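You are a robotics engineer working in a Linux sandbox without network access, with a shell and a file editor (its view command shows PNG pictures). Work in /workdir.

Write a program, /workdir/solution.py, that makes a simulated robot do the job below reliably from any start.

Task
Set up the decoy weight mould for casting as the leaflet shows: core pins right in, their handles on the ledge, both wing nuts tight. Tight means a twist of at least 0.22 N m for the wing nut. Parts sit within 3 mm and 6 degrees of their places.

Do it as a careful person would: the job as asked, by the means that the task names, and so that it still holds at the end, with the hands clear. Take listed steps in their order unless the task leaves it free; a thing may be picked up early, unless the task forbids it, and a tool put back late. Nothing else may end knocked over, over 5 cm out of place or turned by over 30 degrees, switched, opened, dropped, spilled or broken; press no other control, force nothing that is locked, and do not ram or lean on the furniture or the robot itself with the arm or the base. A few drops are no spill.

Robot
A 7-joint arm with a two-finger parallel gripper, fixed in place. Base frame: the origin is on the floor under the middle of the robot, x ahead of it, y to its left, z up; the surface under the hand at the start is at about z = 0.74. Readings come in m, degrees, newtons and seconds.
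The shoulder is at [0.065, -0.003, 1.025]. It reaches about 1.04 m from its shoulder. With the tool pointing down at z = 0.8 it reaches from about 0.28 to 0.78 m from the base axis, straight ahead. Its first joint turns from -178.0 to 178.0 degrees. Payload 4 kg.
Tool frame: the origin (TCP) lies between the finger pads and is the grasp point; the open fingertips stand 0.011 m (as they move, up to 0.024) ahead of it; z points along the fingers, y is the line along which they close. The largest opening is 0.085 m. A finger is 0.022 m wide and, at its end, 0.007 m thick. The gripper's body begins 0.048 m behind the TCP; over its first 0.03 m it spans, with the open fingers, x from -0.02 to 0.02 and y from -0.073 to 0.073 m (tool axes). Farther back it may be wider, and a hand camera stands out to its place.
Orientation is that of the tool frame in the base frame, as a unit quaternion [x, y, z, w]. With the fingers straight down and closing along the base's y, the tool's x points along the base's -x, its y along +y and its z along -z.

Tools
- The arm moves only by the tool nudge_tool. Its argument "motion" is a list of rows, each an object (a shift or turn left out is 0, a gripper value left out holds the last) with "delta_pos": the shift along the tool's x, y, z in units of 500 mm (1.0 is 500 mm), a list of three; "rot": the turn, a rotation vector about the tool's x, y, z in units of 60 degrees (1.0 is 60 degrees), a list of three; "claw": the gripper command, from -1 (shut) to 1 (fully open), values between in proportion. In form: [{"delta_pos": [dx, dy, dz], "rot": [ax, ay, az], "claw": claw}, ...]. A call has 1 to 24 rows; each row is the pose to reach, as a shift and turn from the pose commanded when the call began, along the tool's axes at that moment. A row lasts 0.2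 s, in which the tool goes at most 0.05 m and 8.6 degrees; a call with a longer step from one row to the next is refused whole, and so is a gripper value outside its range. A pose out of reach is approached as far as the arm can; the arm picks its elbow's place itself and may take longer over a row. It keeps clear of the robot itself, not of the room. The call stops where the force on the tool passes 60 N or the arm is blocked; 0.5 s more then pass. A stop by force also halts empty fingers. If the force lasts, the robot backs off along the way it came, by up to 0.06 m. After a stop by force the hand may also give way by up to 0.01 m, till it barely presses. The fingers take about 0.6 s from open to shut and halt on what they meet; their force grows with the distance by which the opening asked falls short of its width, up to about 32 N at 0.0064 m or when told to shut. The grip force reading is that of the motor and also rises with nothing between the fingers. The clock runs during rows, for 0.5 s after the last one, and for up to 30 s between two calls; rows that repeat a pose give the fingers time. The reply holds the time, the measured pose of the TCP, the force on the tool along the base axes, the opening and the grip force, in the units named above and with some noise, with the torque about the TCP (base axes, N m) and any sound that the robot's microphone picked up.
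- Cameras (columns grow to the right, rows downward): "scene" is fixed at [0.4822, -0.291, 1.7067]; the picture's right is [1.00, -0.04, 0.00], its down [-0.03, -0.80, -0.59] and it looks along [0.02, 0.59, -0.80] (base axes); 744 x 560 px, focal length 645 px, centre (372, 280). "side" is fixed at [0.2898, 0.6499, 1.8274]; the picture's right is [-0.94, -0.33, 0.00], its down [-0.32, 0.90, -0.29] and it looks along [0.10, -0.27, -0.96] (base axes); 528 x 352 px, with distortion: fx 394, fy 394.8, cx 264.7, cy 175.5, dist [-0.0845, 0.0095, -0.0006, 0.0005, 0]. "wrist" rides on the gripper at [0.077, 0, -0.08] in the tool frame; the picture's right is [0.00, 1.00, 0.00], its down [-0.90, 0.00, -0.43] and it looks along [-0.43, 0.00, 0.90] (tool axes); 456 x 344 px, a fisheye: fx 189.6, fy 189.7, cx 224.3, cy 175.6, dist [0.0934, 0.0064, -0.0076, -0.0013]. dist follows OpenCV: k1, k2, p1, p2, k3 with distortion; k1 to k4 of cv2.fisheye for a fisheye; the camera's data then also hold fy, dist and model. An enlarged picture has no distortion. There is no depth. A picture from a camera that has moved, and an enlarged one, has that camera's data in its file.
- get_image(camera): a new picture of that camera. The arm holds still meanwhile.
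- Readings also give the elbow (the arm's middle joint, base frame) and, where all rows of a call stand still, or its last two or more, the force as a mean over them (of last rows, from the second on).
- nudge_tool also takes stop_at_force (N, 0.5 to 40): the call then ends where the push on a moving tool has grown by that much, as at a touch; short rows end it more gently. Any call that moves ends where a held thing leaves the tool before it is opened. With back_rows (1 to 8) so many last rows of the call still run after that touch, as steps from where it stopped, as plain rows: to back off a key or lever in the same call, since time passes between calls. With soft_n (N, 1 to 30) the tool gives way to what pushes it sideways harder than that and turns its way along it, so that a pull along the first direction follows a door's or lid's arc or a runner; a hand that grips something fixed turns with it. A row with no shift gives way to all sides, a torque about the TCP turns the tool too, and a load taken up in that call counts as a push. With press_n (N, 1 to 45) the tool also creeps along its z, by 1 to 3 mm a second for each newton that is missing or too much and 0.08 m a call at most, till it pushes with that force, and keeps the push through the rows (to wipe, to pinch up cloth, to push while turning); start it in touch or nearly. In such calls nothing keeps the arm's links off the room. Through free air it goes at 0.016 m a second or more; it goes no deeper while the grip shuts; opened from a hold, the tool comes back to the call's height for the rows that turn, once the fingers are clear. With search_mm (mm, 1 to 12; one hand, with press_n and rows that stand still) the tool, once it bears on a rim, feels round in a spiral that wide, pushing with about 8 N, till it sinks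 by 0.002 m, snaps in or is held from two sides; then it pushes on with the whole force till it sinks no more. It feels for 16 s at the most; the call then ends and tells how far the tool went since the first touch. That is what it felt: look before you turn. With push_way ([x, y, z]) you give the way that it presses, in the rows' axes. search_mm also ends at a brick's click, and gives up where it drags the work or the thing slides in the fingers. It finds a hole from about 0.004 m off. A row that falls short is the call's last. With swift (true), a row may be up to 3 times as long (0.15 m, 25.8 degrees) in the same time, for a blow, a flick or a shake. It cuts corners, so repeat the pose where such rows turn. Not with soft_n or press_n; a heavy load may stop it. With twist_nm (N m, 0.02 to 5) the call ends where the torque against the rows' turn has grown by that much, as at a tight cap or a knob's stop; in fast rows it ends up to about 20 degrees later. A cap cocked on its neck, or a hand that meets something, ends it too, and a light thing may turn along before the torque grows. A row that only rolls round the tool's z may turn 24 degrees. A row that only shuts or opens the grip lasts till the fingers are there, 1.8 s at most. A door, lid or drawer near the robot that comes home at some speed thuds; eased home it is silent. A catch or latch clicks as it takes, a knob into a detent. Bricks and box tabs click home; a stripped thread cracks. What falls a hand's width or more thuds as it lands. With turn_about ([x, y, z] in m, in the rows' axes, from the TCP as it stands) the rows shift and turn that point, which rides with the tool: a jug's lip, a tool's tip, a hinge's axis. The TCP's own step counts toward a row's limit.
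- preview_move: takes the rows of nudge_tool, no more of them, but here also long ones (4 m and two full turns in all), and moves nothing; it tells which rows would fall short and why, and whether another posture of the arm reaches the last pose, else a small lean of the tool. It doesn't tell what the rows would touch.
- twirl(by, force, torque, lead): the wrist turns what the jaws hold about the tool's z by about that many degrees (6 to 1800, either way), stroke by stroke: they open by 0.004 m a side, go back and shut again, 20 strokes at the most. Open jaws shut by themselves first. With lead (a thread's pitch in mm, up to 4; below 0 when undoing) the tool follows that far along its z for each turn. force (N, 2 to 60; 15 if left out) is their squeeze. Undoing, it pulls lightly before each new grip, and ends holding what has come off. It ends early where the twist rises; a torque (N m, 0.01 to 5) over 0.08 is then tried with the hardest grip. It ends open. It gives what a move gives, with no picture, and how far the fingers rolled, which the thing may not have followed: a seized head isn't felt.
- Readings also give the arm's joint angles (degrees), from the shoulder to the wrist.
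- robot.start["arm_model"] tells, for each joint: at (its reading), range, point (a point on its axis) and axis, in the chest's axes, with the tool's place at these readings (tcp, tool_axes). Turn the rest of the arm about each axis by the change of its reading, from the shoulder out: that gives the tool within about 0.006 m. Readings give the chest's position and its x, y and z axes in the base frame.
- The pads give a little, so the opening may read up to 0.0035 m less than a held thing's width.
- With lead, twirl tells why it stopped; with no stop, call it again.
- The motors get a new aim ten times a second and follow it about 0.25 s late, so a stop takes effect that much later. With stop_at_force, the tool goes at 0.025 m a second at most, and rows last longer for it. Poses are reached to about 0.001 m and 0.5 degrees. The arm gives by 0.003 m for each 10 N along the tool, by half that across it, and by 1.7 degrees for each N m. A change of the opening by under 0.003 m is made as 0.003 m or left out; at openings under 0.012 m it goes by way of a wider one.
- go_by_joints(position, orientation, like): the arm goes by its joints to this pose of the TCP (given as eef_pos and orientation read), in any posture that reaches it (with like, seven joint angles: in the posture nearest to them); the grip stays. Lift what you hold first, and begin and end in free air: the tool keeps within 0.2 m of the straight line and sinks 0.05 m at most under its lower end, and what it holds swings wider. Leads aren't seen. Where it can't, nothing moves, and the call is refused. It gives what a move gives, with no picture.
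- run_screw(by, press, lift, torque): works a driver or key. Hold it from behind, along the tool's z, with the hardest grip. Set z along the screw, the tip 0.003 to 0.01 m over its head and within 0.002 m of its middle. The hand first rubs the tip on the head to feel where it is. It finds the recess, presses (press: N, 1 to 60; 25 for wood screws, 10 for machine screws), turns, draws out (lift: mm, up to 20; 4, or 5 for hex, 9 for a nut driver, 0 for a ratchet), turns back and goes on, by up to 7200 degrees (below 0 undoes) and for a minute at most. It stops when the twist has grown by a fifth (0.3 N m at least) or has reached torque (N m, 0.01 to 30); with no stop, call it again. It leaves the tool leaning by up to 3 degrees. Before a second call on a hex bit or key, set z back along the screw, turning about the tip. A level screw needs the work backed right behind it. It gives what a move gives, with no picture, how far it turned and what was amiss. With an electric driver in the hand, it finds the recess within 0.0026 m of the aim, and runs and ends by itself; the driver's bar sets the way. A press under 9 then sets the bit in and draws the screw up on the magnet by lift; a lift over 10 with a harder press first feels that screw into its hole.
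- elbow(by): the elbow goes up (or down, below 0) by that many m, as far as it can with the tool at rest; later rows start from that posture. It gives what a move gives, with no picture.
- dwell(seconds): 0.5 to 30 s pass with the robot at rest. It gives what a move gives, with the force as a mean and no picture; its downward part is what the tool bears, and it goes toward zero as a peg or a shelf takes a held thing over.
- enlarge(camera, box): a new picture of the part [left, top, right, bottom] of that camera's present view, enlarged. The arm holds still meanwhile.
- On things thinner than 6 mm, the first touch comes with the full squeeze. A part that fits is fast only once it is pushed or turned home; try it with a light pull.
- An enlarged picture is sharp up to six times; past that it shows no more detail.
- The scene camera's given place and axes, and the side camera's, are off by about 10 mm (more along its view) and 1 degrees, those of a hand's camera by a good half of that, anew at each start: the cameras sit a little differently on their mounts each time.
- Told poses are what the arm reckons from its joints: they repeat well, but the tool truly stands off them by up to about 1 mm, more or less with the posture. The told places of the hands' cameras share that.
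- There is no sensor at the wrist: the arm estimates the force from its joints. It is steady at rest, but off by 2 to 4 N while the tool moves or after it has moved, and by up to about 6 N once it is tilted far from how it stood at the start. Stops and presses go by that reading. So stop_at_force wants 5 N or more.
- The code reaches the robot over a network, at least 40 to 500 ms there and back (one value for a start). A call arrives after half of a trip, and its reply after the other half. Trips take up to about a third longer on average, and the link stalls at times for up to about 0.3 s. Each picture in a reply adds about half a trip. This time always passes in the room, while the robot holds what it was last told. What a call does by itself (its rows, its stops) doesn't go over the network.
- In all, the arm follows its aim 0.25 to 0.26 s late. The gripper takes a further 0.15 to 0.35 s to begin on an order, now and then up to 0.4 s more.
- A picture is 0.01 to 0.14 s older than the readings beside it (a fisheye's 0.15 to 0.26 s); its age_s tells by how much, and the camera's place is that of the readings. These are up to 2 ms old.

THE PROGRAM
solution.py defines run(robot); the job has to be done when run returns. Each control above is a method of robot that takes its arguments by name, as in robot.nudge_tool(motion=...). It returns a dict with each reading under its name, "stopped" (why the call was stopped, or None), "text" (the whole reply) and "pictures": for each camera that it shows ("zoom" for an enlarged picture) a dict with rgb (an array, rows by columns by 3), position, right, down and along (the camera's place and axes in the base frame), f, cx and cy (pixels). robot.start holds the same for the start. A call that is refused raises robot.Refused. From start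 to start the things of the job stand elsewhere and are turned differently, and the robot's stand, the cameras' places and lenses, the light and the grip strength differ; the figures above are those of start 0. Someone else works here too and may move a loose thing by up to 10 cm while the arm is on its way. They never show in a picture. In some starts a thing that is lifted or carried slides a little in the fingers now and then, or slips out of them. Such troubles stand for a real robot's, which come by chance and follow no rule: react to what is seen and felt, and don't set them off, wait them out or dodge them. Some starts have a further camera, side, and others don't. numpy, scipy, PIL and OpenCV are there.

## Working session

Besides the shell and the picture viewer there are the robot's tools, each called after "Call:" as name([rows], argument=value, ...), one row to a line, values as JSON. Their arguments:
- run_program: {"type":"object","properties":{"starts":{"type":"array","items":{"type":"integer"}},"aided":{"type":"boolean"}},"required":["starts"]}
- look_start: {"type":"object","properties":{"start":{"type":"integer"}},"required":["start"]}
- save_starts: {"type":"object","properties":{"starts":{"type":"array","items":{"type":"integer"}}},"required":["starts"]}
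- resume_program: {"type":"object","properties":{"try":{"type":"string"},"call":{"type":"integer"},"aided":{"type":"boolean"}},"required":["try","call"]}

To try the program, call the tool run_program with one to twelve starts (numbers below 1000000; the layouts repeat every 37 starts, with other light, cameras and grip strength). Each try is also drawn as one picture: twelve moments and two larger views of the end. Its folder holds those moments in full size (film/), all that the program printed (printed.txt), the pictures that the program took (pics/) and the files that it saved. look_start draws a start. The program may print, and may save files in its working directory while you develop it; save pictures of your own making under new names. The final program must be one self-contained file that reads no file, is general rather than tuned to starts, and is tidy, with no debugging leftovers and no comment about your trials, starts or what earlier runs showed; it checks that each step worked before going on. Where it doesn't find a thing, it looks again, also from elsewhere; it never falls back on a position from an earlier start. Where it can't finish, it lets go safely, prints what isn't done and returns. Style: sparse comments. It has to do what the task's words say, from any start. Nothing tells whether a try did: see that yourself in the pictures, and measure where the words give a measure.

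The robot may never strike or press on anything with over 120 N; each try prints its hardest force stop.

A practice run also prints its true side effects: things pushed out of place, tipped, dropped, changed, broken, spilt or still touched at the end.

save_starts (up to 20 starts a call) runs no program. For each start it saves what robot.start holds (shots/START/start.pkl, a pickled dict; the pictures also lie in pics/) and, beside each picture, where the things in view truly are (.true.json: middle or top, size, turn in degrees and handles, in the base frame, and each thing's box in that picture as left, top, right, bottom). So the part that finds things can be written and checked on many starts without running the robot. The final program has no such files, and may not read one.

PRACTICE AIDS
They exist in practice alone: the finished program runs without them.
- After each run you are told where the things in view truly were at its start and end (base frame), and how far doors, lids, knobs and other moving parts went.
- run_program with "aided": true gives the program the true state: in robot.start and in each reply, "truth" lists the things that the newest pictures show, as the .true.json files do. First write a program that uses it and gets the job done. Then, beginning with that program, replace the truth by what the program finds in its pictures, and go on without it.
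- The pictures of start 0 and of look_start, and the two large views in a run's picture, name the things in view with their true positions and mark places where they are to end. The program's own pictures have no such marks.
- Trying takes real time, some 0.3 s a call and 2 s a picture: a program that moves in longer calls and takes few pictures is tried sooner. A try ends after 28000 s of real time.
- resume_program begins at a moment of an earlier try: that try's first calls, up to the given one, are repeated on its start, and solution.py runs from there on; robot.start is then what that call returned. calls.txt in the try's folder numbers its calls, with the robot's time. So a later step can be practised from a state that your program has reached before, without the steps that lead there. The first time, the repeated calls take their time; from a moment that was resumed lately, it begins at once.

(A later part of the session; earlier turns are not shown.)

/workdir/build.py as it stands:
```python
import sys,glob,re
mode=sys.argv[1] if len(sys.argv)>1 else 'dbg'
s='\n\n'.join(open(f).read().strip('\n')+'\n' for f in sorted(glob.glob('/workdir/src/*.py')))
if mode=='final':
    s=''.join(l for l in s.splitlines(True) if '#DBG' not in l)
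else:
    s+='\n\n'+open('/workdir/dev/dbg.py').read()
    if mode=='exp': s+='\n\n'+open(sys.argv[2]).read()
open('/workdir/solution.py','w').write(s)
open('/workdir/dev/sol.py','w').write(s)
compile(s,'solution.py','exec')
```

Call:
run_program(starts=[434,444,445,446,447,448,449,450,451,452,453,454], aided=true)

```text
start 434: the program ran to its end; ended at 1062 s after 519 calls; force stops 0; side effects: none; picture: runs/062_start434/film.png
truly, at the start (base frame, m): guide pin middle [0.398, 0.608, 0.76], turned -45.0 degrees; guide pin middle [0.392, 0.436, 0.756], turned 97.0 degrees; core pin middle [0.261, 0.642, 0.748], turned 146.0 degrees; pouring cup middle [0.524, 0.464, 0.755], turned -167.0 degrees; core pin middle [0.268, 0.414, 0.748], turned -44.0 degrees; pouring cup middle [0.479, 0.714, 0.755], turned 98.0 degrees; core pin middle [0.367, 0.505, 0.748], turned -71.0 degrees; pouring cup middle [0.465, 0.385, 0.755], turned 97.0 degrees; core pin middle [0.374, 0.37, 0.748], turned -110.0 degrees; pouring cup middle [0.421, 0.262, 0.755], turned 84.0 degrees; mould top middle [0.932, 0.198, 0.751], turned -161.0 degrees; brass collar middle [0.473, 0.366, 0.744], turned 94.0 degrees; brass collar middle [0.731, 0.157, 0.744], turned -137.0 degrees; wing nut middle [0.609, 0.07, 0.75], turned -20.0 degrees; wing nut middle [0.697, -0.044, 0.75], turned 88.0 degrees; pin block middle [0.449, 0.588, 0.746], turned -45.0 degrees
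truly, at the end (base frame, m): guide pin middle [0.647, 0.294, 0.766], turned -75.0 degrees; core pin middle [0.629, 0.308, 0.766], turned -45.0 degrees; pouring cup middle [0.574, 0.389, 0.794], turned 118.0 degrees; core pin middle [0.607, 0.331, 0.766], turned -45.0 degrees; pouring cup middle [0.641, 0.321, 0.794], turned 6.0 degrees; core pin middle [0.584, 0.353, 0.766], turned -45.0 degrees; pouring cup middle [0.596, 0.366, 0.794], turned 17.0 degrees; core pin middle [0.561, 0.376, 0.766], turned -45.0 degrees; pouring cup middle [0.619, 0.343, 0.794], turned 24.0 degrees; mould top middle [0.607, 0.354, 0.777], turned 135.0 degrees; brass collar middle [0.543, 0.42, 0.792], turned 93.0 degrees; brass collar middle [0.674, 0.289, 0.792], turned -122.0 degrees; wing nut middle [0.543, 0.419, 0.806], turned 115.0 degrees; wing nut middle [0.673, 0.289, 0.806], turned -44.0 degrees; decoy weight mould leaflet middle [0.764, 0.548, 0.873], turned -55.0 degrees; pin block middle [0.449, 0.588, 0.746], turned -45.0 degrees
The mould is set up.

start 444: the program ran to its end; ended at 1113 s after 546 calls; force stops 0; side effects: none; picture: runs/062_start444/film.png
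truly, at the start (base frame, m): guide pin middle [0.296, 0.581, 0.76], turned -44.0 degrees; guide pin middle [0.368, 0.511, 0.76], turned -44.0 degrees; core pin middle [0.169, 0.59, 0.748], turned 38.0 degrees; pouring cup middle [0.463, 0.556, 0.755], turned 3.0 degrees; core pin middle [0.227, 0.51, 0.748], turned 173.0 degrees; pouring cup middle [0.526, 0.652, 0.755], turned -75.0 degrees; core pin middle [0.271, 0.417, 0.748], turned 137.0 degrees; pouring cup middle [0.605, 0.422, 0.755], turned -33.0 degrees; core pin middle [0.312, 0.344, 0.748], turned -45.0 degrees; pouring cup middle [0.363, 0.696, 0.755], turned -158.0 degrees; mould top middle [0.839, 0.153, 0.751], turned 109.0 degrees; brass collar middle [0.66, 0.397, 0.744], turned -163.0 degrees; brass collar middle [0.557, 0.098, 0.744], turned -126.0 degrees; wing nut middle [0.583, 0.164, 0.75], turned -171.0 degrees; wing nut middle [0.645, 0.013, 0.75], turned 89.0 degrees; pin block middle [0.347, 0.562, 0.746], turned -44.0 degrees
truly, at the end (base frame, m): guide pin middle [0.577, 0.294, 0.766], turned -89.0 degrees; core pin middle [0.536, 0.33, 0.766], turned -45.0 degrees; pouring cup middle [0.526, 0.365, 0.794], turned -72.0 degrees; core pin middle [0.559, 0.308, 0.766], turned -45.0 degrees; pouring cup middle [0.548, 0.343, 0.794], turned -141.0 degrees; core pin middle [0.514, 0.353, 0.766], turned -45.0 degrees; pouring cup middle [0.504, 0.389, 0.794], turned -63.0 degrees; core pin middle [0.491, 0.375, 0.766], turned -45.0 degrees; pouring cup middle [0.571, 0.32, 0.794], turned 113.0 degrees; mould top middle [0.537, 0.355, 0.777], turned 135.0 degrees; brass collar middle [0.472, 0.419, 0.792], turned -149.0 degrees; brass collar middle [0.603, 0.289, 0.792], turned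 -111.0 degrees; wing nut middle [0.472, 0.419, 0.806], turned -54.0 degrees; wing nut middle [0.602, 0.288, 0.806], turned 94.0 degrees; decoy weight mould leaflet middle [0.768, 0.507, 0.873], turned -49.0 degrees; pin block middle [0.347, 0.562, 0.746], turned -44.0 degrees
The mould is set up.

start 445: the program ran to its end; ended at 978 s after 576 calls; force stops 0; side effects: none; picture: runs/062_start445/film.png
truly, at the start (base frame, m): guide pin middle [0.396, 0.608, 0.756], turned 163.0 degrees; guide pin middle [0.533, 0.509, 0.756], turned 131.0 degrees; core pin middle [0.177, 0.576, 0.748], turned 118.0 degrees; pouring cup middle [0.28, 0.388, 0.755], turned 141.0 degrees; core pin middle [0.217, 0.433, 0.748], turned -25.0 degrees; pouring cup middle [0.63, 0.389, 0.755], turned 67.0 degrees; core pin middle [0.327, 0.427, 0.748], turned 39.0 degrees; pouring cup middle [0.349, 0.752, 0.755], turned 15.0 degrees; core pin middle [0.39, 0.265, 0.748], turned 64.0 degrees; pouring cup middle [0.511, 0.187, 0.755], turned 74.0 degrees; mould top middle [0.816, 0.112, 0.751], turned 121.0 degrees; brass collar middle [0.8, 0.328, 0.744], turned 65.0 degrees; brass collar middle [0.614, 0.141, 0.744], turned 52.0 degrees; wing nut middle [0.62, 0.073, 0.75], turned -134.0 degrees; wing nut middle [0.575, 0.102, 0.75], turned -75.0 degrees; pin block middle [0.389, 0.53, 0.746], turned -45.0 degrees
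truly, at the end (base frame, m): guide pin middle [0.612, 0.259, 0.766], turned 149.0 degrees; core pin middle [0.594, 0.272, 0.766], turned -45.0 degrees; pouring cup middle [0.584, 0.307, 0.794], turned 51.0 degrees; core pin middle [0.571, 0.295, 0.766], turned -46.0 degrees; pouring cup middle [0.539, 0.352, 0.794], turned 67.0 degrees; core pin middle [0.549, 0.317, 0.766], turned -45.0 degrees; pouring cup middle [0.606, 0.284, 0.794], turned -99.0 degrees; core pin middle [0.526, 0.34, 0.766], turned -45.0 degrees; pouring cup middle [0.561, 0.329, 0.794], turned 14.0 degrees; mould top middle [0.572, 0.318, 0.777], turned 135.0 degrees; brass collar middle [0.638, 0.253, 0.792], turned 49.0 degrees; brass collar middle [0.508, 0.384, 0.792], turned 82.0 degrees; wing nut middle [0.638, 0.253, 0.806], turned -69.0 degrees; wing nut middle [0.508, 0.383, 0.806], turned 114.0 degrees; decoy weight mould leaflet middle [0.679, 0.576, 0.873], turned -47.0 degrees; pin block middle [0.389, 0.53, 0.746], turned -45.0 degrees
The mould is set up.

start 446: the program ran to its end; ended at 898 s after 483 calls; force stops 0; side effects: none; picture: runs/062_start446/film.png
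truly, at the start (base frame, m): guide pin middle [0.475, 0.245, 0.756], turned -67.0 degrees; guide pin middle [0.54, 0.076, 0.76], turned -96.0 degrees; core pin middle [0.372, 0.314, 0.748], turned 134.0 degrees; pouring cup middle [0.508, 0.286, 0.755], turned -131.0 degrees; core pin middle [0.399, 0.212, 0.748], turned -147.0 degrees; pouring cup middle [0.604, -0.087, 0.755], turned 57.0 degrees; core pin middle [0.372, 0.12, 0.748], turned 59.0 degrees; pouring cup middle [0.342, -0.049, 0.755], turned -126.0 degrees; core pin middle [0.401, 0.022, 0.748], turned 56.0 degrees; pouring cup middle [0.526, -0.307, 0.755], turned 39.0 degrees; mould top middle [0.655, -0.473, 0.751], turned 8.0 degrees; brass collar middle [0.655, -0.036, 0.744], turned 8.0 degrees; brass collar middle [0.41, -0.484, 0.744], turned 93.0 degrees; wing nut middle [0.396, -0.339, 0.75], turned 119.0 degrees; wing nut middle [0.464, -0.525, 0.75], turned -53.0 degrees
truly, at the end (base frame, m): guide pin middle [0.516, -0.2, 0.766], turned -125.0 degrees; core pin middle [0.513, -0.178, 0.766], turned -90.0 degrees; pouring cup middle [0.53, -0.178, 0.794], turned 125.0 degrees; core pin middle [0.513, -0.146, 0.766], turned -90.0 degrees; pouring cup middle [0.531, -0.082, 0.794], turned 27.0 degrees; core pin middle [0.513, -0.114, 0.766], turned -90.0 degrees; pouring cup middle [0.53, -0.146, 0.794], turned 173.0 degrees; core pin middle [0.513, -0.082, 0.766], turned -90.0 degrees; pouring cup middle [0.531, -0.114, 0.794], turned -7.0 degrees; mould top middle [0.53, -0.13, 0.777], turned -90.0 degrees; brass collar middle [0.53, -0.038, 0.792], turned 38.0 degrees; brass collar middle [0.53, -0.222, 0.792], turned 123.0 degrees; wing nut middle [0.53, -0.038, 0.806], turned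 -104.0 degrees; wing nut middle [0.53, -0.222, 0.806], turned 56.0 degrees; decoy weight mould leaflet middle [0.805, -0.023, 0.873], turned -88.0 degrees; pin block middle [0.568, 0.123, 0.746], turned -96.0 degrees
The mould is set up.

start 447: the program ran to its end; ended at 1073 s after 486 calls; force stops 0; side effects: none; picture: runs/062_start447/film.png
truly, at the start (base frame, m): guide pin middle [0.334, 0.509, 0.76], turned -50.0 degrees; guide pin middle [0.398, 0.432, 0.76], turned -50.0 degrees; core pin middle [0.193, 0.461, 0.748], turned 103.0 degrees; pouring cup middle [0.189, 0.581, 0.755], turned -173.0 degrees; core pin middle [0.266, 0.431, 0.748], turned -35.0 degrees; pouring cup middle [0.507, 0.632, 0.755], turned -115.0 degrees; core pin middle [0.281, 0.374, 0.748], turned -38.0 degrees; pouring cup middle [0.63, 0.389, 0.755], turned -73.0 degrees; core pin middle [0.332, 0.32, 0.748], turned 1.0 degrees; pouring cup middle [0.424, 0.589, 0.755], turned -75.0 degrees; mould top middle [0.861, 0.062, 0.751], turned -133.0 degrees; brass collar middle [0.507, 0.218, 0.744], turned -21.0 degrees; brass collar middle [0.391, 0.219, 0.744], turned -60.0 degrees; wing nut middle [0.618, 0.106, 0.75], turned -155.0 degrees; wing nut middle [0.678, 0.053, 0.75], turned 170.0 degrees
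truly, at the end (base frame, m): guide pin middle [0.612, 0.259, 0.766], turned -81.0 degrees; core pin middle [0.572, 0.295, 0.766], turned -46.0 degrees; pouring cup middle [0.607, 0.285, 0.794], turned 82.0 degrees; core pin middle [0.594, 0.272, 0.766], turned -45.0 degrees; pouring cup middle [0.584, 0.307, 0.794], turned 156.0 degrees; core pin middle [0.548, 0.317, 0.766], turned -46.0 degrees; pouring cup middle [0.539, 0.353, 0.794], turned -90.0 degrees; core pin middle [0.526, 0.34, 0.766], turned -46.0 degrees; pouring cup middle [0.561, 0.33, 0.794], turned -166.0 degrees; mould top middle [0.572, 0.319, 0.777], turned 134.0 degrees; brass collar middle [0.508, 0.384, 0.792], turned -5.0 degrees; brass collar middle [0.638, 0.254, 0.792], turned -59.0 degrees; wing nut middle [0.508, 0.383, 0.806], turned -59.0 degrees; wing nut middle [0.638, 0.253, 0.806], turned -64.0 degrees; pin block middle [0.383, 0.484, 0.746], turned -50.0 degrees; decoy weight mould leaflet middle [0.8, 0.524, 0.873], turned -47.0 degrees
The mould is set up.

start 448: the program ran to its end; ended at 958 s after 494 calls; force stops 0; side effects: none; picture: runs/062_start448/film.png
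truly, at the start (base frame, m): guide pin middle [0.338, 0.48, 0.76], turned -45.0 degrees; guide pin middle [0.409, 0.409, 0.76], turned -45.0 degrees; core pin middle [0.193, 0.389, 0.748], turned 170.0 degrees; pouring cup middle [0.264, 0.44, 0.755], turned 141.0 degrees; core pin middle [0.242, 0.327, 0.748], turned -42.0 degrees; pouring cup middle [0.568, 0.366, 0.755], turned -18.0 degrees; core pin middle [0.292, 0.294, 0.748], turned -49.0 degrees; pouring cup middle [0.247, 0.571, 0.755], turned -67.0 degrees; core pin middle [0.363, 0.223, 0.748], turned -15.0 degrees; pouring cup middle [0.485, 0.581, 0.755], turned -119.0 degrees; mould top middle [0.884, 0.037, 0.751], turned 33.0 degrees; brass collar middle [0.621, -0.114, 0.744], turned 51.0 degrees; brass collar middle [0.421, 0.18, 0.744], turned 93.0 degrees; wing nut middle [0.566, 0.045, 0.75], turned -25.0 degrees; wing nut middle [0.779, 0.08, 0.75], turned 81.0 degrees
truly, at the end (base frame, m): guide pin middle [0.612, 0.188, 0.766], turned -90.0 degrees; core pin middle [0.594, 0.202, 0.766], turned -45.0 degrees; pouring cup middle [0.583, 0.237, 0.794], turned 51.0 degrees; core pin middle [0.571, 0.224, 0.766], turned -45.0 degrees; pouring cup middle [0.538, 0.282, 0.794], turned -33.0 degrees; core pin middle [0.549, 0.247, 0.766], turned -45.0 degrees; pouring cup middle [0.606, 0.214, 0.794], turned -173.0 degrees; core pin middle [0.526, 0.269, 0.766], turned -46.0 degrees; pouring cup middle [0.561, 0.259, 0.794], turned 150.0 degrees; mould top middle [0.572, 0.248, 0.777], turned -45.0 degrees; brass collar middle [0.638, 0.183, 0.792], turned 81.0 degrees; brass collar middle [0.507, 0.313, 0.792], turned 93.0 degrees; wing nut middle [0.508, 0.313, 0.806], turned 129.0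 degrees; wing nut middle [0.638, 0.183, 0.806], turned 78.0 degrees; decoy weight mould leaflet middle [0.789, 0.449, 0.873], turned -46.0 degrees; pin block middle [0.389, 0.46, 0.746], turned -45.0 degrees
The mould is set up.

start 449: the program ran to its end; ended at 1068 s after 475 calls; force stops 0; side effects: none; picture: runs/062_start449/film.png
truly, at the start (base frame, m): guide pin middle [0.315, 0.512, 0.76], turned -45.0 degrees; guide pin middle [0.373, 0.381, 0.756], turned -4.0 degrees; core pin middle [0.18, 0.447, 0.748], turned 144.0 degrees; pouring cup middle [0.138, 0.538, 0.755], turned -96.0 degrees; core pin middle [0.177, 0.377, 0.748], turned -44.0 degrees; pouring cup middle [0.616, 0.351, 0.755], turned -166.0 degrees; core pin middle [0.253, 0.328, 0.748], turned -42.0 degrees; pouring cup middle [0.33, 0.653, 0.755], turned 22.0 degrees; core pin middle [0.36, 0.167, 0.748], turned -126.0 degrees; pouring cup middle [0.316, 0.433, 0.755], turned -72.0 degrees; mould top middle [0.723, 0.036, 0.751], turned 152.0 degrees; brass collar middle [0.557, 0.088, 0.744], turned 22.0 degrees; brass collar middle [0.513, 0.143, 0.744], turned 16.0 degrees; wing nut middle [0.477, 0.025, 0.75], turned -122.0 degrees; wing nut middle [0.686, -0.085, 0.75], turned 174.0 degrees; pin block middle [0.366, 0.492, 0.746], turned -45.0 degrees
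truly, at the end (base frame, m): guide pin middle [0.577, 0.224, 0.766], turned -75.0 degrees; core pin middle [0.559, 0.237, 0.766], turned -45.0 degrees; pouring cup middle [0.571, 0.249, 0.794], turned 159.0 degrees; core pin middle [0.536, 0.26, 0.766], turned -45.0 degrees; pouring cup middle [0.503, 0.317, 0.794], turned -150.0 degrees; core pin middle [0.513, 0.282, 0.766], turned -46.0 degrees; pouring cup middle [0.549, 0.272, 0.794], turned -83.0 degrees; core pin middle [0.491, 0.305, 0.766], turned -46.0 degrees; pouring cup middle [0.526, 0.295, 0.794], turned -145.0 degrees; mould top middle [0.537, 0.283, 0.777], turned 135.0 degrees; brass collar middle [0.603, 0.218, 0.792], turned 21.0 degrees; brass collar middle [0.472, 0.348, 0.792], turned 46.0 degrees; wing nut middle [0.472, 0.348, 0.806], turned -56.0 degrees; wing nut middle [0.602, 0.218, 0.806], turned -76.0 degrees; decoy weight mould leaflet middle [0.679, 0.483, 0.873], turned -44.0 degrees; pin block middle [0.366, 0.492, 0.746], turned -45.0 degrees
The mould is set up.

start 450: the program ran to its end; ended at 1054 s after 477 calls; force stops 0; side effects: none; picture: runs/062_start450/film.png
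truly, at the start (base frame, m): guide pin middle [0.644, 0.378, 0.76], turned -87.0 degrees; guide pin middle [0.541, 0.218, 0.756], turned 60.0 degrees; core pin middle [0.459, 0.38, 0.748], turned -128.0 degrees; pouring cup middle [0.52, 0.019, 0.755], turned -2.0 degrees; core pin middle [0.501, 0.319, 0.748], turned 92.0 degrees; pouring cup middle [0.756, 0.01, 0.755], turned -21.0 degrees; core pin middle [0.465, 0.263, 0.748], turned -81.0 degrees; pouring cup middle [0.731, 0.13, 0.755], turned -141.0 degrees; core pin middle [0.471, 0.121, 0.748], turned -110.0 degrees; pouring cup middle [0.667, 0.157, 0.755], turned 45.0 degrees; mould top middle [0.604, -0.172, 0.751], turned -169.0 degrees; brass collar middle [0.77, -0.272, 0.744], turned -29.0 degrees; brass collar middle [0.681, -0.407, 0.744], turned -72.0 degrees; wing nut middle [0.408, -0.048, 0.75], turned 35.0 degrees; wing nut middle [0.434, -0.135, 0.75], turned -171.0 degrees
truly, at the end (base frame, m): guide pin middle [0.616, -0.05, 0.766], turned -131.0 degrees; core pin middle [0.612, -0.029, 0.766], turned -90.0 degrees; pouring cup middle [0.631, 0.036, 0.794], turned 72.0 degrees; core pin middle [0.613, 0.004, 0.766], turned -90.0 degrees; pouring cup middle [0.631, 0.004, 0.794], turned 8.0 degrees; core pin middle [0.612, 0.036, 0.766], turned -91.0 degrees; pouring cup middle [0.631, -0.028, 0.794], turned 128.0 degrees; core pin middle [0.612, 0.068, 0.766], turned -91.0 degrees; pouring cup middle [0.631, 0.068, 0.794], turned -6.0 degrees; mould top middle [0.631, 0.02, 0.777], turned -90.0 degrees; brass collar middle [0.631, 0.112, 0.792], turned 0.0 degrees; brass collar middle [0.631, -0.072, 0.792], turned -43.0 degrees; wing nut middle [0.63, 0.112, 0.806], turned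 83.0 degrees; wing nut middle [0.63, -0.072, 0.806], turned -105.0 degrees; decoy weight mould leaflet middle [0.893, -0.02, 0.873], turned -89.0 degrees; pin block middle [0.669, 0.329, 0.746], turned -87.0 degrees
The mould is set up.

start 451: the program ran to its end; ended at 900 s after 509 calls; force stops 0; side effects: none; picture: runs/062_start451/film.png
truly, at the start (base frame, m): guide pin middle [0.4, 0.569, 0.76], turned -58.0 degrees; guide pin middle [0.391, 0.231, 0.756], turned 35.0 degrees; core pin middle [0.145, 0.473, 0.748], turned 101.0 degrees; pouring cup middle [0.739, 0.264, 0.755], turned -36.0 degrees; core pin middle [0.248, 0.442, 0.748], turned 174.0 degrees; pouring cup middle [0.598, 0.458, 0.755], turned 61.0 degrees; core pin middle [0.438, 0.344, 0.748], turned -34.0 degrees; pouring cup middle [0.091, 0.415, 0.755], turned 11.0 degrees; core pin middle [0.395, 0.392, 0.748], turned -17.0 degrees; pouring cup middle [0.457, 0.213, 0.755], turned 47.0 degrees; mould top middle [0.818, 0.099, 0.751], turned -78.0 degrees; brass collar middle [0.646, -0.123, 0.744], turned -96.0 degrees; brass collar middle [0.689, 0.289, 0.744], turned 40.0 degrees; wing nut middle [0.554, -0.012, 0.75], turned 136.0 degrees; wing nut middle [0.704, -0.03, 0.75], turned 65.0 degrees
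truly, at the end (base frame, m): guide pin middle [0.612, 0.189, 0.766], turned -103.0 degrees; core pin middle [0.571, 0.224, 0.766], turned -45.0 degrees; pouring cup middle [0.561, 0.26, 0.794], turned -81.0 degrees; core pin middle [0.549, 0.247, 0.766], turned -45.0 degrees; pouring cup middle [0.584, 0.237, 0.794], turned 38.0 degrees; core pin middle [0.526, 0.27, 0.766], turned -45.0 degrees; pouring cup middle [0.607, 0.215, 0.794], turned -106.0 degrees; core pin middle [0.594, 0.202, 0.766], turned -45.0 degrees; pouring cup middle [0.539, 0.283, 0.794], turned 39.0 degrees; mould top middle [0.572, 0.249, 0.777], turned -45.0 degrees; brass collar middle [0.638, 0.183, 0.792], turned -65.0 degrees; brass collar middle [0.508, 0.313, 0.792], turned 44.0 degrees; wing nut middle [0.508, 0.313, 0.806], turned -61.0 degrees; wing nut middle [0.638, 0.183, 0.806], turned 98.0 degrees; decoy weight mould leaflet middle [0.812, 0.432, 0.873], turned -46.0 degrees; pin block middle [0.445, 0.538, 0.746], turned -58.0 degrees
The mould is set up.

start 452: the program ran to its end; ended at 1197 s after 613 calls; force stops 0; side effects: none; picture: runs/062_start452/film.png
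truly, at the start (base frame, m): guide pin middle [0.369, 0.521, 0.76], turned -65.0 degrees; guide pin middle [0.662, 0.327, 0.756], turned -177.0 degrees; core pin middle [0.279, 0.412, 0.748], turned 97.0 degrees; pouring cup middle [0.506, 0.168, 0.755], turned -47.0 degrees; core pin middle [0.32, 0.339, 0.748], turned -56.0 degrees; pouring cup middle [0.511, 0.437, 0.751], turned -63.0 degrees; core pin middle [0.352, 0.298, 0.748], turned -42.0 degrees; pouring cup middle [0.417, 0.205, 0.755], turned 119.0 degrees; core pin middle [0.392, 0.266, 0.748], turned -42.0 degrees; pouring cup middle [0.621, 0.438, 0.755], turned -161.0 degrees; mould top middle [0.964, 0.046, 0.751], turned -92.0 degrees; brass collar middle [0.764, 0.066, 0.744], turned 146.0 degrees; brass collar middle [0.761, 0.293, 0.744], turned 22.0 degrees; wing nut middle [0.742, 0.014, 0.75], turned -121.0 degrees; wing nut middle [0.751, -0.136, 0.75], turned -53.0 degrees; pin block middle [0.41, 0.485, 0.746], turned -65.0 degrees
truly, at the end (base frame, m): guide pin middle [0.683, 0.188, 0.766], turned -135.0 degrees; core pin middle [0.665, 0.201, 0.766], turned -45.0 degrees; pouring cup middle [0.655, 0.236, 0.794], turned -95.0 degrees; core pin middle [0.62, 0.247, 0.766], turned -46.0 degrees; pouring cup middle [0.677, 0.214, 0.794], turned -107.0 degrees; core pin middle [0.642, 0.224, 0.766], turned -46.0 degrees; pouring cup middle [0.632, 0.259, 0.794], turned 52.0 degrees; core pin middle [0.597, 0.269, 0.766], turned -45.0 degrees; pouring cup middle [0.609, 0.281, 0.794], turned -173.0 degrees; mould top middle [0.644, 0.248, 0.777], turned 135.0 degrees; brass collar middle [0.709, 0.182, 0.792], turned 158.0 degrees; brass collar middle [0.579, 0.312, 0.792],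 turned 22.0 degrees; wing nut middle [0.578, 0.313, 0.806], turned -67.0 degrees; wing nut middle [0.709, 0.182, 0.806], turned 96.0 degrees; decoy weight mould leaflet middle [0.855, 0.451, 0.873], turned -49.0 degrees; pin block middle [0.41, 0.485, 0.746], turned -65.0 degrees
The mould is set up.

start 453: the program ran to its end; ended at 1028 s after 565 calls; force stops 0; side effects: none; picture: runs/062_start453/film.png
truly, at the start (base frame, m): guide pin middle [0.509, 0.533, 0.76], turned -60.0 degrees; guide pin middle [0.559, 0.446, 0.76], turned -60.0 degrees; core pin middle [0.252, 0.419, 0.748], turned -160.0 degrees; pouring cup middle [0.453, 0.207, 0.755], turned 112.0 degrees; core pin middle [0.354, 0.394, 0.748], turned -73.0 degrees; pouring cup middle [0.306, 0.568, 0.755], turned 30.0 degrees; core pin middle [0.413, 0.364, 0.748], turned -41.0 degrees; pouring cup middle [0.78, 0.292, 0.755], turned -141.0 degrees; core pin middle [0.455, 0.287, 0.748], turned -28.0 degrees; pouring cup middle [0.582, 0.19, 0.755], turned 79.0 degrees; mould top middle [0.97, 0.034, 0.751], turned -171.0 degrees; brass collar middle [0.83, 0.313, 0.744], turned -13.0 degrees; brass collar middle [0.616, 0.063, 0.744], turned -103.0 degrees; wing nut middle [0.704, -0.011, 0.75], turned 144.0 degrees; wing nut middle [0.714, 0.046, 0.75], turned -32.0 degrees
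truly, at the end (base frame, m): guide pin middle [0.718, 0.223, 0.766], turned -90.0 degrees; core pin middle [0.701, 0.237, 0.766], turned -45.0 degrees; pouring cup middle [0.69, 0.272, 0.794], turned 13.0 degrees; core pin middle [0.678, 0.26, 0.766], turned -45.0 degrees; pouring cup middle [0.713, 0.249, 0.794], turned 81.0 degrees; core pin middle [0.655, 0.282, 0.766], turned -46.0 degrees; pouring cup middle [0.645, 0.318, 0.794], turned -169.0 degrees; core pin middle [0.633, 0.305, 0.766], turned -46.0 degrees; pouring cup middle [0.668, 0.295, 0.794], turned 36.0 degrees; mould top middle [0.679, 0.283, 0.777], turned 135.0 degrees; brass collar middle [0.614, 0.349, 0.792], turned 3.0 degrees; brass collar middle [0.744, 0.219, 0.792], turned -89.0 degrees; wing nut middle [0.744, 0.218, 0.806], turned -89.0 degrees; wing nut middle [0.614, 0.348, 0.806], turned 141.0 degrees; pin block middle [0.553, 0.5, 0.746], turned -60.0 degrees; decoy weight mould leaflet middle [0.933, 0.434, 0.873], turned -43.0 degrees
The mould is set up.

start 454: the program ran to its end; ended at 1067 s after 553 calls; force stops 0; side effects: none; picture: runs/062_start454/film.png
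truly, at the start (base frame, m): guide pin middle [0.296, 0.603, 0.76], turned -44.0 degrees; guide pin middle [0.368, 0.533, 0.76], turned -44.0 degrees; core pin middle [0.144, 0.543, 0.748], turned 41.0 degrees; pouring cup middle [0.236, 0.583, 0.755], turned -142.0 degrees; core pin middle [0.217, 0.44, 0.748], turned 131.0 degrees; pouring cup middle [0.533, 0.491, 0.755], turned 151.0 degrees; core pin middle [0.3, 0.447, 0.748], turned -45.0 degrees; pouring cup middle [0.3, 0.387, 0.755], turned 136.0 degrees; core pin middle [0.441, 0.257, 0.748], turned -60.0 degrees; pouring cup middle [0.308, 0.334, 0.755], turned 52.0 degrees; mould top middle [0.756, 0.151, 0.751], turned 31.0 degrees; brass collar middle [0.735, -0.064, 0.744], turned -166.0 degrees; brass collar middle [0.34, 0.247, 0.744], turned -152.0 degrees; wing nut middle [0.498, 0.204, 0.75], turned -86.0 degrees; wing nut middle [0.569, 0.1, 0.75], turned 6.0 degrees
truly, at the end (base frame, m): guide pin middle [0.577, 0.295, 0.766], turned -87.0 degrees; guide pin middle [0.498, 0.413, 0.766], turned -75.0 degrees; core pin middle [0.559, 0.308, 0.766], turned -45.0 degrees; pouring cup middle [0.572, 0.321, 0.794], turned 128.0 degrees; core pin middle [0.537, 0.331, 0.766], turned -45.0 degrees; pouring cup middle [0.503, 0.388, 0.794], turned 157.0 degrees; core pin middle [0.514, 0.353, 0.766], turned -46.0 degrees; pouring cup middle [0.549, 0.344, 0.794], turned 44.0 degrees; core pin middle [0.49, 0.375, 0.766], turned -45.0 degrees; pouring cup middle [0.527, 0.366, 0.794], turned -38.0 degrees; mould top middle [0.538, 0.355, 0.777], turned -45.0 degrees; brass collar middle [0.603, 0.289, 0.792], turned -136.0 degrees; brass collar middle [0.472, 0.42, 0.792], turned -151.0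 degrees; wing nut middle [0.472, 0.419, 0.806], turned -80.0 degrees; wing nut middle [0.602, 0.289, 0.806], turned 97.0 degrees; pin block middle [0.347, 0.584, 0.746], turned -44.0 degrees
The mould is set up.
```

```bash
cd /workdir; python3 build.py final; grep -cE "dbg|_STATE|_tick|truth|open\(|pickle|DBG" solution.py; awk 'length>120' solution.py | wc -l; wc -l solution.py; cp solution.py /tmp/final_v4.py; python3 -m pyflakes solution.py 2>/dev/null | head; grep -n "#" solution.py | head -120
```

```text
0
0
2049 solution.py
15:# Robot, in m. Hand measures are in the tool frame.
24:# Mould, from the middle of the lower half's face: x along it, y away from the ledge.
33:# The twist of a tight nut, 0.22 N m, plus the noise of a reading.
36:# Scores of a match by colours and edges, out of 2.
195:# An outline is an array of rows: a point on an edge, then the edge's direction.
349:# A way that a thing can lie: its pose over the bench, the turn in degrees after which it looks alike, and the
350:# marks that it shows, as (colour, points).
352:# Where the fingers take a thing, its width there, and how far the fingertips pass that point.
472:        # Squeezed by its wing tips, it tends to roll till the fingers meet its hub.
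722:        # The flanks of steel mirror the bench.
746:        # On its side it rocks till one wing meets the bench.
749:    # A rough match does for a thing that lies, as it is stood up and looked at again.
795:    # A bent arm swings its elbow far out for a lean to the side.
814:        # The camera may be mounted farther along its view. The readings' own height is about 0.7 mm off.
1352:# Ways to slide the mould top: held by its near end, hooked by its far side, or swung inward by shut fingers behind
1353:# its near end. axis: the top's axis along which it is drawn. touch: where the fingertips meet it, along that axis and
1354:# towards its near end. steps: how it may shift and turn in one row.
```

```bash
cd /workdir; sed -n 1,420p solution.py
```

```text
"""Sets up the decoy weight mould: guide pins, core pins, top, collars, wing nuts, pouring cups."""
import itertools
from collections import namedtuple
from contextlib import suppress

import cv2
import numpy as np
from scipy.optimize import least_squares
from scipy.spatial.transform import Rotation

EX, EY, EZ = np.eye(3)
PAIR = np.array([-1.0, 1.0])
DEG = np.pi / 180

# Robot, in m. Hand measures are in the tool frame.
SHOULDER, BODY = np.array([0.06, 0.0, 1.025]), (-0.08, 0.0)
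UPPER_ARM, FOREARM, HAND = 0.4208, 0.3143, 0.3095
REACH, STRAIN = 0.730, 0.742
OPEN = 0.085
CAM_AT = np.array([0.077, 0.0, -0.08])
CAM_AXES = Rotation.from_matrix([[0, -0.9027, -0.4304], [1, 0, 0], [0, -0.4304, 0.9027]]).as_matrix()
BENCH = 0.74

# Mould, from the middle of the lower half's face: x along it, y away from the ledge.
FACE = 0.026
PIN_HOLES = np.array([[-0.070, 0.014, 0], [0.070, -0.014, 0]])
STUDS = np.array([[-0.092, 0, 0], [0.092, 0, 0]])
STUD_TOP = 0.038
CAVITIES = np.outer([-0.048, -0.016, 0.016, 0.048], EX)
TOP_THICK = 0.022
PITCH = 0.00125

# The twist of a tight nut, 0.22 N m, plus the noise of a reading.
FIRM = 0.22 + 0.1

# Scores of a match by colours and edges, out of 2.
DOUBTFUL, CERTAIN, LENIENCE = 1.15, 1.35, 0.12


class Trouble(Exception):
    pass


def wrap(angle, period=2 * np.pi):
    return (angle + period / 2) % period - period / 2


def unit(v):
    return v / max(np.linalg.norm(v), 1e-12)


def turn(vector):
    return Rotation.from_rotvec(vector).as_matrix()


def rotvec(R):
    return Rotation.from_matrix(R).as_rotvec()


def heading(angle):
    return np.array([np.cos(angle), np.sin(angle), 0.0])


def bearing(v):
    return np.arctan2(v[1], v[0])


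def apart(a, b):
    return np.hypot(a[0] - b[0], a[1] - b[1])


def lattice(xs, ys, zs):
    return np.array(list(itertools.product(xs, ys, zs)), float)


def swing(a, b):
    """The smallest rotation vector that takes direction a to direction b."""
    axis = np.cross(a, b)
    return unit(axis) * np.arctan2(np.linalg.norm(axis), np.dot(a, b))


class Pose:
    def __init__(self, p, R=None):
        self.p = np.array(p, float)
        self.R = np.eye(3) if R is None else R

    def __call__(self, points):
        return np.asarray(points) @ self.R.T + self.p

    def __mul__(self, other):
        return Pose(self(other.p), self.R @ other.R)

    def inv(self):
        return Pose(-self.p @ self.R, self.R.T)

    def local(self, points):
        return (np.asarray(points) - self.p) @ self.R

    def shifted(self, by):
        return Pose(self.p + by, self.R)

    def nudged(self, x):
        return Pose(self.p + x[:3], turn(x[3:6]) @ self.R)


def between(a, b, share):
    return a.nudged(np.r_[b.p - a.p, rotvec(b.R @ a.R.T)] * share)


def angle_between(a, b):
    return np.linalg.norm(rotvec(b.R @ a.R.T))


def flat(p, yaw=0.0):
    return Pose(p, turn(yaw * EZ))


def downward(yaw, lean=(0, 0, 0)):
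    """Tool axes with the fingers down and the camera's side towards yaw, then leant."""
    return turn(np.array(lean, float)) @ turn(yaw * EZ) @ np.diag([1.0, -1.0, -1.0])


class View:
    """An undistorted picture; fix corrects the camera's told pose, and mount is its told place on the hand."""

    def __init__(self, picture, fix=None, mount=CAM_AT):
        self.rgb = np.ascontiguousarray(picture['rgb'][..., :3], np.uint8)
        self.f = picture['f']
        self.c = np.array([picture['cx'], picture['cy']]) - 0.5
        self.p0 = np.array(picture['position'], float)
        self.R0 = Rotation.from_matrix(np.array([picture[k] for k in ('right', 'down', 'along')]).T).as_matrix()
        self.tool = Pose(self.p0, self.R0) * Pose(mount, CAM_AXES).inv()
        self.edges = cv2.GaussianBlur(16 * np.sqrt(self.rgb.astype(np.float32) + 4), (0, 0), 0.8)
        self.correct(np.zeros(6) if fix is None else fix)

    def correct(self, fix):
        self.fix = fix
        self.cam = Pose(self.p0, self.R0) * Pose(fix[:3], turn(fix[3:6]))

    def px(self, points):
        q = self.cam.local(points)
        return q[..., :2] / np.maximum(q[..., 2:], 1e-3) * self.f + self.c

    def ray(self, uv):
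        return np.insert((np.asarray(uv) - self.c) / self.f, 2, 1, axis=-1) @ self.cam.R.T

    def hit(self, uv, z):
        d = self.ray(uv)
        return self.cam.p + d * (z - self.cam.p[2]) / np.minimum(d[..., 2:], -0.05)

    def inside(self, uv, margin=0):
        return ((uv >= margin) & (uv <= np.array(self.rgb.shape[1::-1]) - 1 - margin)).all(-1)

    def sample(self, image, uv):
        if not uv.size:
            return np.zeros(uv.shape[:-1] + image.shape[2:])
        uv = np.clip(uv, -9999, 9999).astype(np.float32)
        grid = uv if uv.ndim == 3 else uv[:, None]
        out = cv2.remap(image, grid, None, cv2.INTER_LINEAR, borderMode=cv2.BORDER_REPLICATE)
        return out if uv.ndim == 3 else out[:, 0]

    def covered(self, solids, margin):
        """The pixels that the solids cover, each grown by the margin."""
        mask = np.zeros(self.rgb.shape[:2], np.uint8)
        for solid in solids:
            corners = np.clip(self.px(solid.corners(margin)), -20000, 20000).astype(np.int32)
            cv2.fillConvexPoly(mask, cv2.convexHull(corners), 1)
        return mask > 0

    def seek(self, uv, normal, span):
        """Offset along each normal to the strongest nearby edge, and its strength."""
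        t = np.arange(-span - 1, span + 1.01, 0.5)
        profile = self.sample(self.edges, uv[:, None] + t[None, :, None] * normal[:, None])
        slope = np.linalg.norm(profile[:, 2:] - profile[:, :-2], axis=2)
        t = t[1:-1]
        i = np.argmax((slope * np.exp(-0.5 * (t / span) ** 2))[:, 1:-1], 1) + 1
        a, b, c = (slope[np.arange(len(i)), i + k] for k in (-1, 0, 1))
        offset = t[i] + 0.5 * np.clip(0.5 * (a - c) / np.minimum(a - 2 * b + c, -1e-6), -1, 1)
        return offset, b * (self.inside(uv, 2) & (b >= a) & (b >= c))


class Plan:
    """A view as seen from straight above, true for things at the middle's height."""

    def __init__(self, view, middle, half, step):
        x, y = np.meshgrid(*[np.arange(-int(half / step), int(half / step) + 1) * step] * 2)
        self.points = middle + np.dstack([x, y, 0 * x])
        self.view, self.uv = view, view.px(self.points)
        self.seen = view.inside(self.uv)

    def of(self, image):
        return self.view.sample(image, self.uv)


# An outline is an array of rows: a point on an edge, then the edge's direction.
def arc(centre, r, n=32, start=0.0, end=2 * np.pi, ry=None):
    a = start + (np.arange(n) + 0.5) / n * (end - start)
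    ry = r if ry is None else ry
    return np.c_[centre + np.c_[r * np.cos(a), ry * np.sin(a), 0 * a], -r * np.sin(a), ry * np.cos(a), 0 * a]


def segment(a, b, n=12):
    a, b = np.array(a, float), np.array(b, float)
    return np.c_[a + np.outer((np.arange(n) + 0.5) / n, b - a), np.tile(b - a, (n, 1))]


def placed(outline, pose):
    return np.c_[pose(outline[:, :3]), outline[:, 3:] @ pose.R.T]


def traced(view, outline):
    uv = view.px(outline[:, :3])
    along = view.px(outline[:, :3] + 1e-3 * outline[:, 3:]) - uv
    along /= np.linalg.norm(along, axis=1, keepdims=True) + 1e-12
    return uv, np.c_[along[:, 1], -along[:, 0]]


def fit_edges(views, outlines, sigma, spans=(8, 6, 4, 3, 2, 2), start=None):
    """Finds x so that outlines(x), one per view, lie on edges. Gives x and the share that does."""
    sigma = np.array(sigma, float)
    x = np.zeros(len(sigma)) if start is None else np.array(start, float)
    free = np.nonzero(sigma)[0]
    for span in spans:
        traces = [traced(v, o) for v, o in zip(views, outlines(x))]
        found = [v.seek(uv, normal, span) for v, (uv, normal) in zip(views, traces)]
        visible = np.concatenate([v.inside(uv, 2) for v, (uv, _) in zip(views, traces)])
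        uv, normal = (np.vstack(a) for a in zip(*traces))
        offset, strength = (np.concatenate(a) for a in zip(*found))
        J = np.zeros((len(uv), len(free)))
        for column, i in enumerate(free):
            moved = np.vstack([v.px(o[:, :3]) for v, o in zip(views, outlines(x + 1e-5 * np.eye(len(x))[i]))])
            J[:, column] = ((moved - uv) * normal).sum(1) * sigma[i] / 1e-5
        trust, rest = np.clip(strength / 4 - 0.75, 0, 1), offset
        for k in range(6):
            w = trust / (1 + (rest / max(0.5, 0.5 * span * 0.7 ** k)) ** 2) ** 2
            step = np.linalg.solve(J.T @ (J * w[:, None]) + np.eye(len(free)),
                                   J.T @ (w * offset) - x[free] / sigma[free])
            rest = offset - J @ step
        x[free] += step * sigma[free]
    outlines(x)
    return x, float((trust * (np.abs(rest) < 1.2)).sum() / max(visible.sum(), 0.3 * len(visible), 1))


def fit_pose(views, outline, pose, sigma, spans=(8, 6, 4, 3, 2, 2)):
    """outline(eye) gives a thing's edges, in its own frame, as seen from the point eye."""
    shapes = [outline(pose.local(v.cam.p)) for v in views]
    x, share = fit_edges(views, lambda x: [placed(s, pose.nudged(x)) for s in shapes], sigma, spans)
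    return pose.nudged(x), share


def slide(view, outline, span):
    """The shift in pixels, up to span each way, that lays an outline best on edges."""
    uv, normal = traced(view, outline)
    gx, gy = (cv2.Sobel(view.edges, -1, *d, scale=0.125) for d in ((1, 0), (0, 1)))
    votes = np.zeros((2 * span + 1, 2 * span + 1), np.float32)
    for centre, (nx, ny) in zip(uv[view.inside(uv)], normal[view.inside(uv)]):
        a, b = (cv2.getRectSubPix(g[..., 1].copy(), votes.shape, tuple(centre)) for g in (gx, gy))
        votes += np.minimum(np.abs(a * nx + b * ny), 8)
    return np.array(cv2.minMaxLoc(cv2.GaussianBlur(votes, (0, 0), 1.5))[3]) - span


def snap(view, outline, pose, sigma, reach):
    """Like fit_pose, for a thing that may be as far as reach (m) from the pose, at the same height."""
    edges = placed(outline(pose.local(view.cam.p)), pose)
    if not len(edges):
        return pose, 0.0
    middle = edges[:, :3].mean(0)
    shift = slide(view, edges, int(reach * view.f / np.linalg.norm(middle - view.cam.p)) + 2)
    return fit_pose([view], outline, pose.shifted(view.hit(view.px(middle) + shift, middle[2]) - middle), sigma)


class Solid:
    """A box, or with taper a cone's stump about z, whose radius grows by that much for each m of height."""

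    def __init__(self, pose, half, taper=None):
        self.pose, self.half, self.taper = pose, np.array(half), taper

    def at(self, pose):
        return Solid(pose * self.pose, self.half, self.taper)

    def distance(self, points):
        q = self.pose.local(points)
        d = np.abs(q) - self.half
        if self.taper is not None:
            radius = self.half[0] + self.taper * q[..., 2].clip(*self.half[2] * PAIR)
            d[..., 0], d[..., 1] = np.hypot(q[..., 0], q[..., 1]) - radius, -1
        return np.linalg.norm(np.maximum(d, 0), axis=-1) + np.minimum(d.max(-1), 0)

    def balls(self):
        """Spheres (x, y, z, radius) that fill it."""
        r = max(self.half.min(), 0.0025)
        steps = [np.linspace(r - h, h - r, int(2 * (h - r) / r + 1.9)) if h > r else [0] for h in self.half]
        centres = self.pose(lattice(*steps))
        return np.c_[centres, np.full(len(centres), 1.15 * r)]

    def corners(self, margin):
        x, y, z = self.half + margin
        if self.taper is None:
            return self.pose(lattice(x * PAIR, y * PAIR, z * PAIR))
        return self.pose(circles(*[(x + self.taper * h, h) for h in z * PAIR], n=12)[:, :3])

    def flanks(self, eye, n=8):
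        """The two straight edges that a round solid shows to the eye."""
        e = self.pose.local(eye)
        cosine = (self.half[0] + self.taper * e[2]) / max(np.hypot(*e[:2]), 1e-6)
        if abs(cosine) > 0.9:
            return np.zeros((0, 6))
        ends = [[(self.half[0] + self.taper * z) * heading(bearing(e) + a) + z * EZ for z in self.half[2] * PAIR]
                for a in np.arccos(cosine) * PAIR]
        return placed(np.vstack([segment(a, b, n) for a, b in ends]), self.pose)


def box(x, y, z0, z1, at=(0, 0)):
    return Solid(Pose([*at, (z0 + z1) / 2]), [x, y, (z1 - z0) / 2])


def cone(r0, r1, z0, z1, at=(0, 0)):
    return Solid(Pose([*at, (z0 + z1) / 2]), [(r0 + r1) / 2, (r0 + r1) / 2, (z1 - z0) / 2], (r1 - r0) / (z1 - z0))


def circles(*sizes, n=24):
    return np.vstack([arc(z * EZ, r, n) for r, z in sizes])


def polyline(corners, step):
    return np.vstack([segment(a, b, int(np.linalg.norm(np.subtract(b, a)) / step) + 1)
                      for a, b in zip(corners, corners[1:])])


def frame(x, y, z, step):
    return polyline([[x, y, z], [-x, y, z], [-x, -y, z], [x, -y, z], [x, y, z]], step)


def unhidden(edges, eye, solids):
    """The edges that no solid hides from the eye."""
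    way = eye - edges[:, :3]
    way /= np.linalg.norm(way, axis=1, keepdims=True)
    rays = edges[:, None, :3] + way[:, None] * np.geomspace(0.001, 0.07, 22)[:, None]
    free = np.ones(len(edges), bool)
    for solid in solids:
        free[free] = solid.distance(rays[free]).min(1) > -0.0002
    return edges[free]


def lying(height, tilt=90, axis=EY):
    return Pose(height * EZ, turn(tilt * DEG * axis))


# A way that a thing can lie: its pose over the bench, the turn in degrees after which it looks alike, and the
# marks that it shows, as (colour, points).
Rest = namedtuple('Rest', 'pose period marks')
# Where the fingers take a thing, its width there, and how far the fingertips pass that point.
Hold = namedtuple('Hold', 'point width past')


class Thing:
    """A thing on the bench. Its origin lies under its middle as it stands upright.

    places: where its kind goes on the mould, turned by any multiple of spin. entry: how far above its place it
    first meets the mould. sure: the share of its outline that must lie on edges for it to count as seen.
    size: its rough radius. area: what it covers from above. roll: the hand's best roll when fitting it.
    play: how far from its place it may be seen. stood: its pose over the bench when let go to stand it up.
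    aside: how far from its place, along the mould's y, it comes down so as to clear its neighbours.
    """
    name, colour, count, solids, rests, rims = '', 'steel', 0, [], [], np.zeros((0, 6))
    round, axis, size, height, roll, most_lean, play = True, 0, 0.0, 0.0, 0.0, np.pi, 0.003
    stood, aside = lying(0, 0), 0.0

    def __init__(self, pose, rest=0, score=0.0):
        self.pose, self.rest, self.score = pose, rest, score
        self.share, self.done = 0.0, False

    def shape(self):
        return [solid.at(self.pose) for solid in self.solids]

    def middle(self):
        return self.pose(self.height / 2 * EZ)

    def outline(self, eye):
        flanks = [solid.flanks(eye) for solid in self.solids if solid.taper is not None]
        return unhidden(np.vstack([self.rims] + flanks), eye, self.solids)

    def caught(self, width):
        return -0.0045 < width - self.hold.width < 0.002

    @property
    def glints(self):
        """Whether streaks of light drown its edges."""
        return isinstance(self, Pin) and self.rest > 0


class Pin(Thing):
    name, count = 'guide pin', 2
    size, height, area, sure = 0.005, 0.032, 0.0003, 0.32
    places, spin, entry = PIN_HOLES - 0.016 * EZ, 15, 0.016
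    hold = Hold(0.025 * EZ, 0.0098, 0.006)
    solids = [cone(0.0049, 0.0049, 0.0012, 0.0308)]
    rims = circles((0.0037, 0.032), (0.0049, 0.0308), (0.0049, 0.0012), (0.0037, 0))
    rests = [
        Rest(lying(0, 0), 0, [('grey', circles((0.0022, 0.032), n=6)), ('-grey', circles((0.008, 0.032), n=12))]),
        Rest(lying(0.0049), 180, [('grey', segment([-0.0049, 0, 0.003], [-0.0049, 0, 0.029], 10)),
                                  ('-grey', lattice([0], [0], [-0.009, -0.007, -0.005, 0.037, 0.039, 0.041])),
                                  ('-grey', lattice([0], 0.009 * PAIR, np.linspace(0.0032, 0.0288, 5)))])]


class Core(Thing):
    name, count, colour, round, axis = 'core pin', 4, 'red', False, 1
    size, height, area, sure, play = 0.02, 0.016, 0.00055, 0.45, 0.002
    places, spin, entry, aside = CAVITIES + [0, -0.0447, -0.008], 360, 0.008, -0.003
    hold = Hold(0.008 * EZ, 0.016, 0.005)
    solids = [box(0.008, 0.018, 0.002, 0.014), box(0.006, 0.016, 0, 0.016),
              cone(0.0025, 0.0025, 0.018, 0.073).at(lying(0.008, -90, EX))]
    rims = np.vstack([frame(0.006, 0.016, 0.016, 0.003)] + [frame(0.008, 0.018, z, 0.003) for z in (0.014, 0.002)])
    rests = [Rest(lying(0, 0), 360, [('red', frame(0.005, 0.015, 0.015, 0.005)),
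                                     ('-red', frame(0.013, 0.023, 0.01, 0.008)),
                                     ('steel', segment([0, 0.024, 0.009], [0, 0.068, 0.009]))])]


class Top(Thing):
    name, count, round, most_lean = 'mould top', 1, False, 25 * DEG
```

```bash
cd /workdir; ls runs | tail -20; python3 -c "
for n in [610,623,636,649,662,675,688,701,702,714,727,740]: print(n, n%37)"
```

```text
059_start434
059_start435
059_start436
059_start439
059_start441
059_start442
059_start443
061_start443
062_start434
062_start444
062_start445
062_start446
062_start447
062_start448
062_start449
062_start450
062_start451
062_start452
062_start453
062_start454
610 18
623 31
636 7
649 20
662 33
675 9
688 22
701 35
702 36
714 11
727 24
740 0
```

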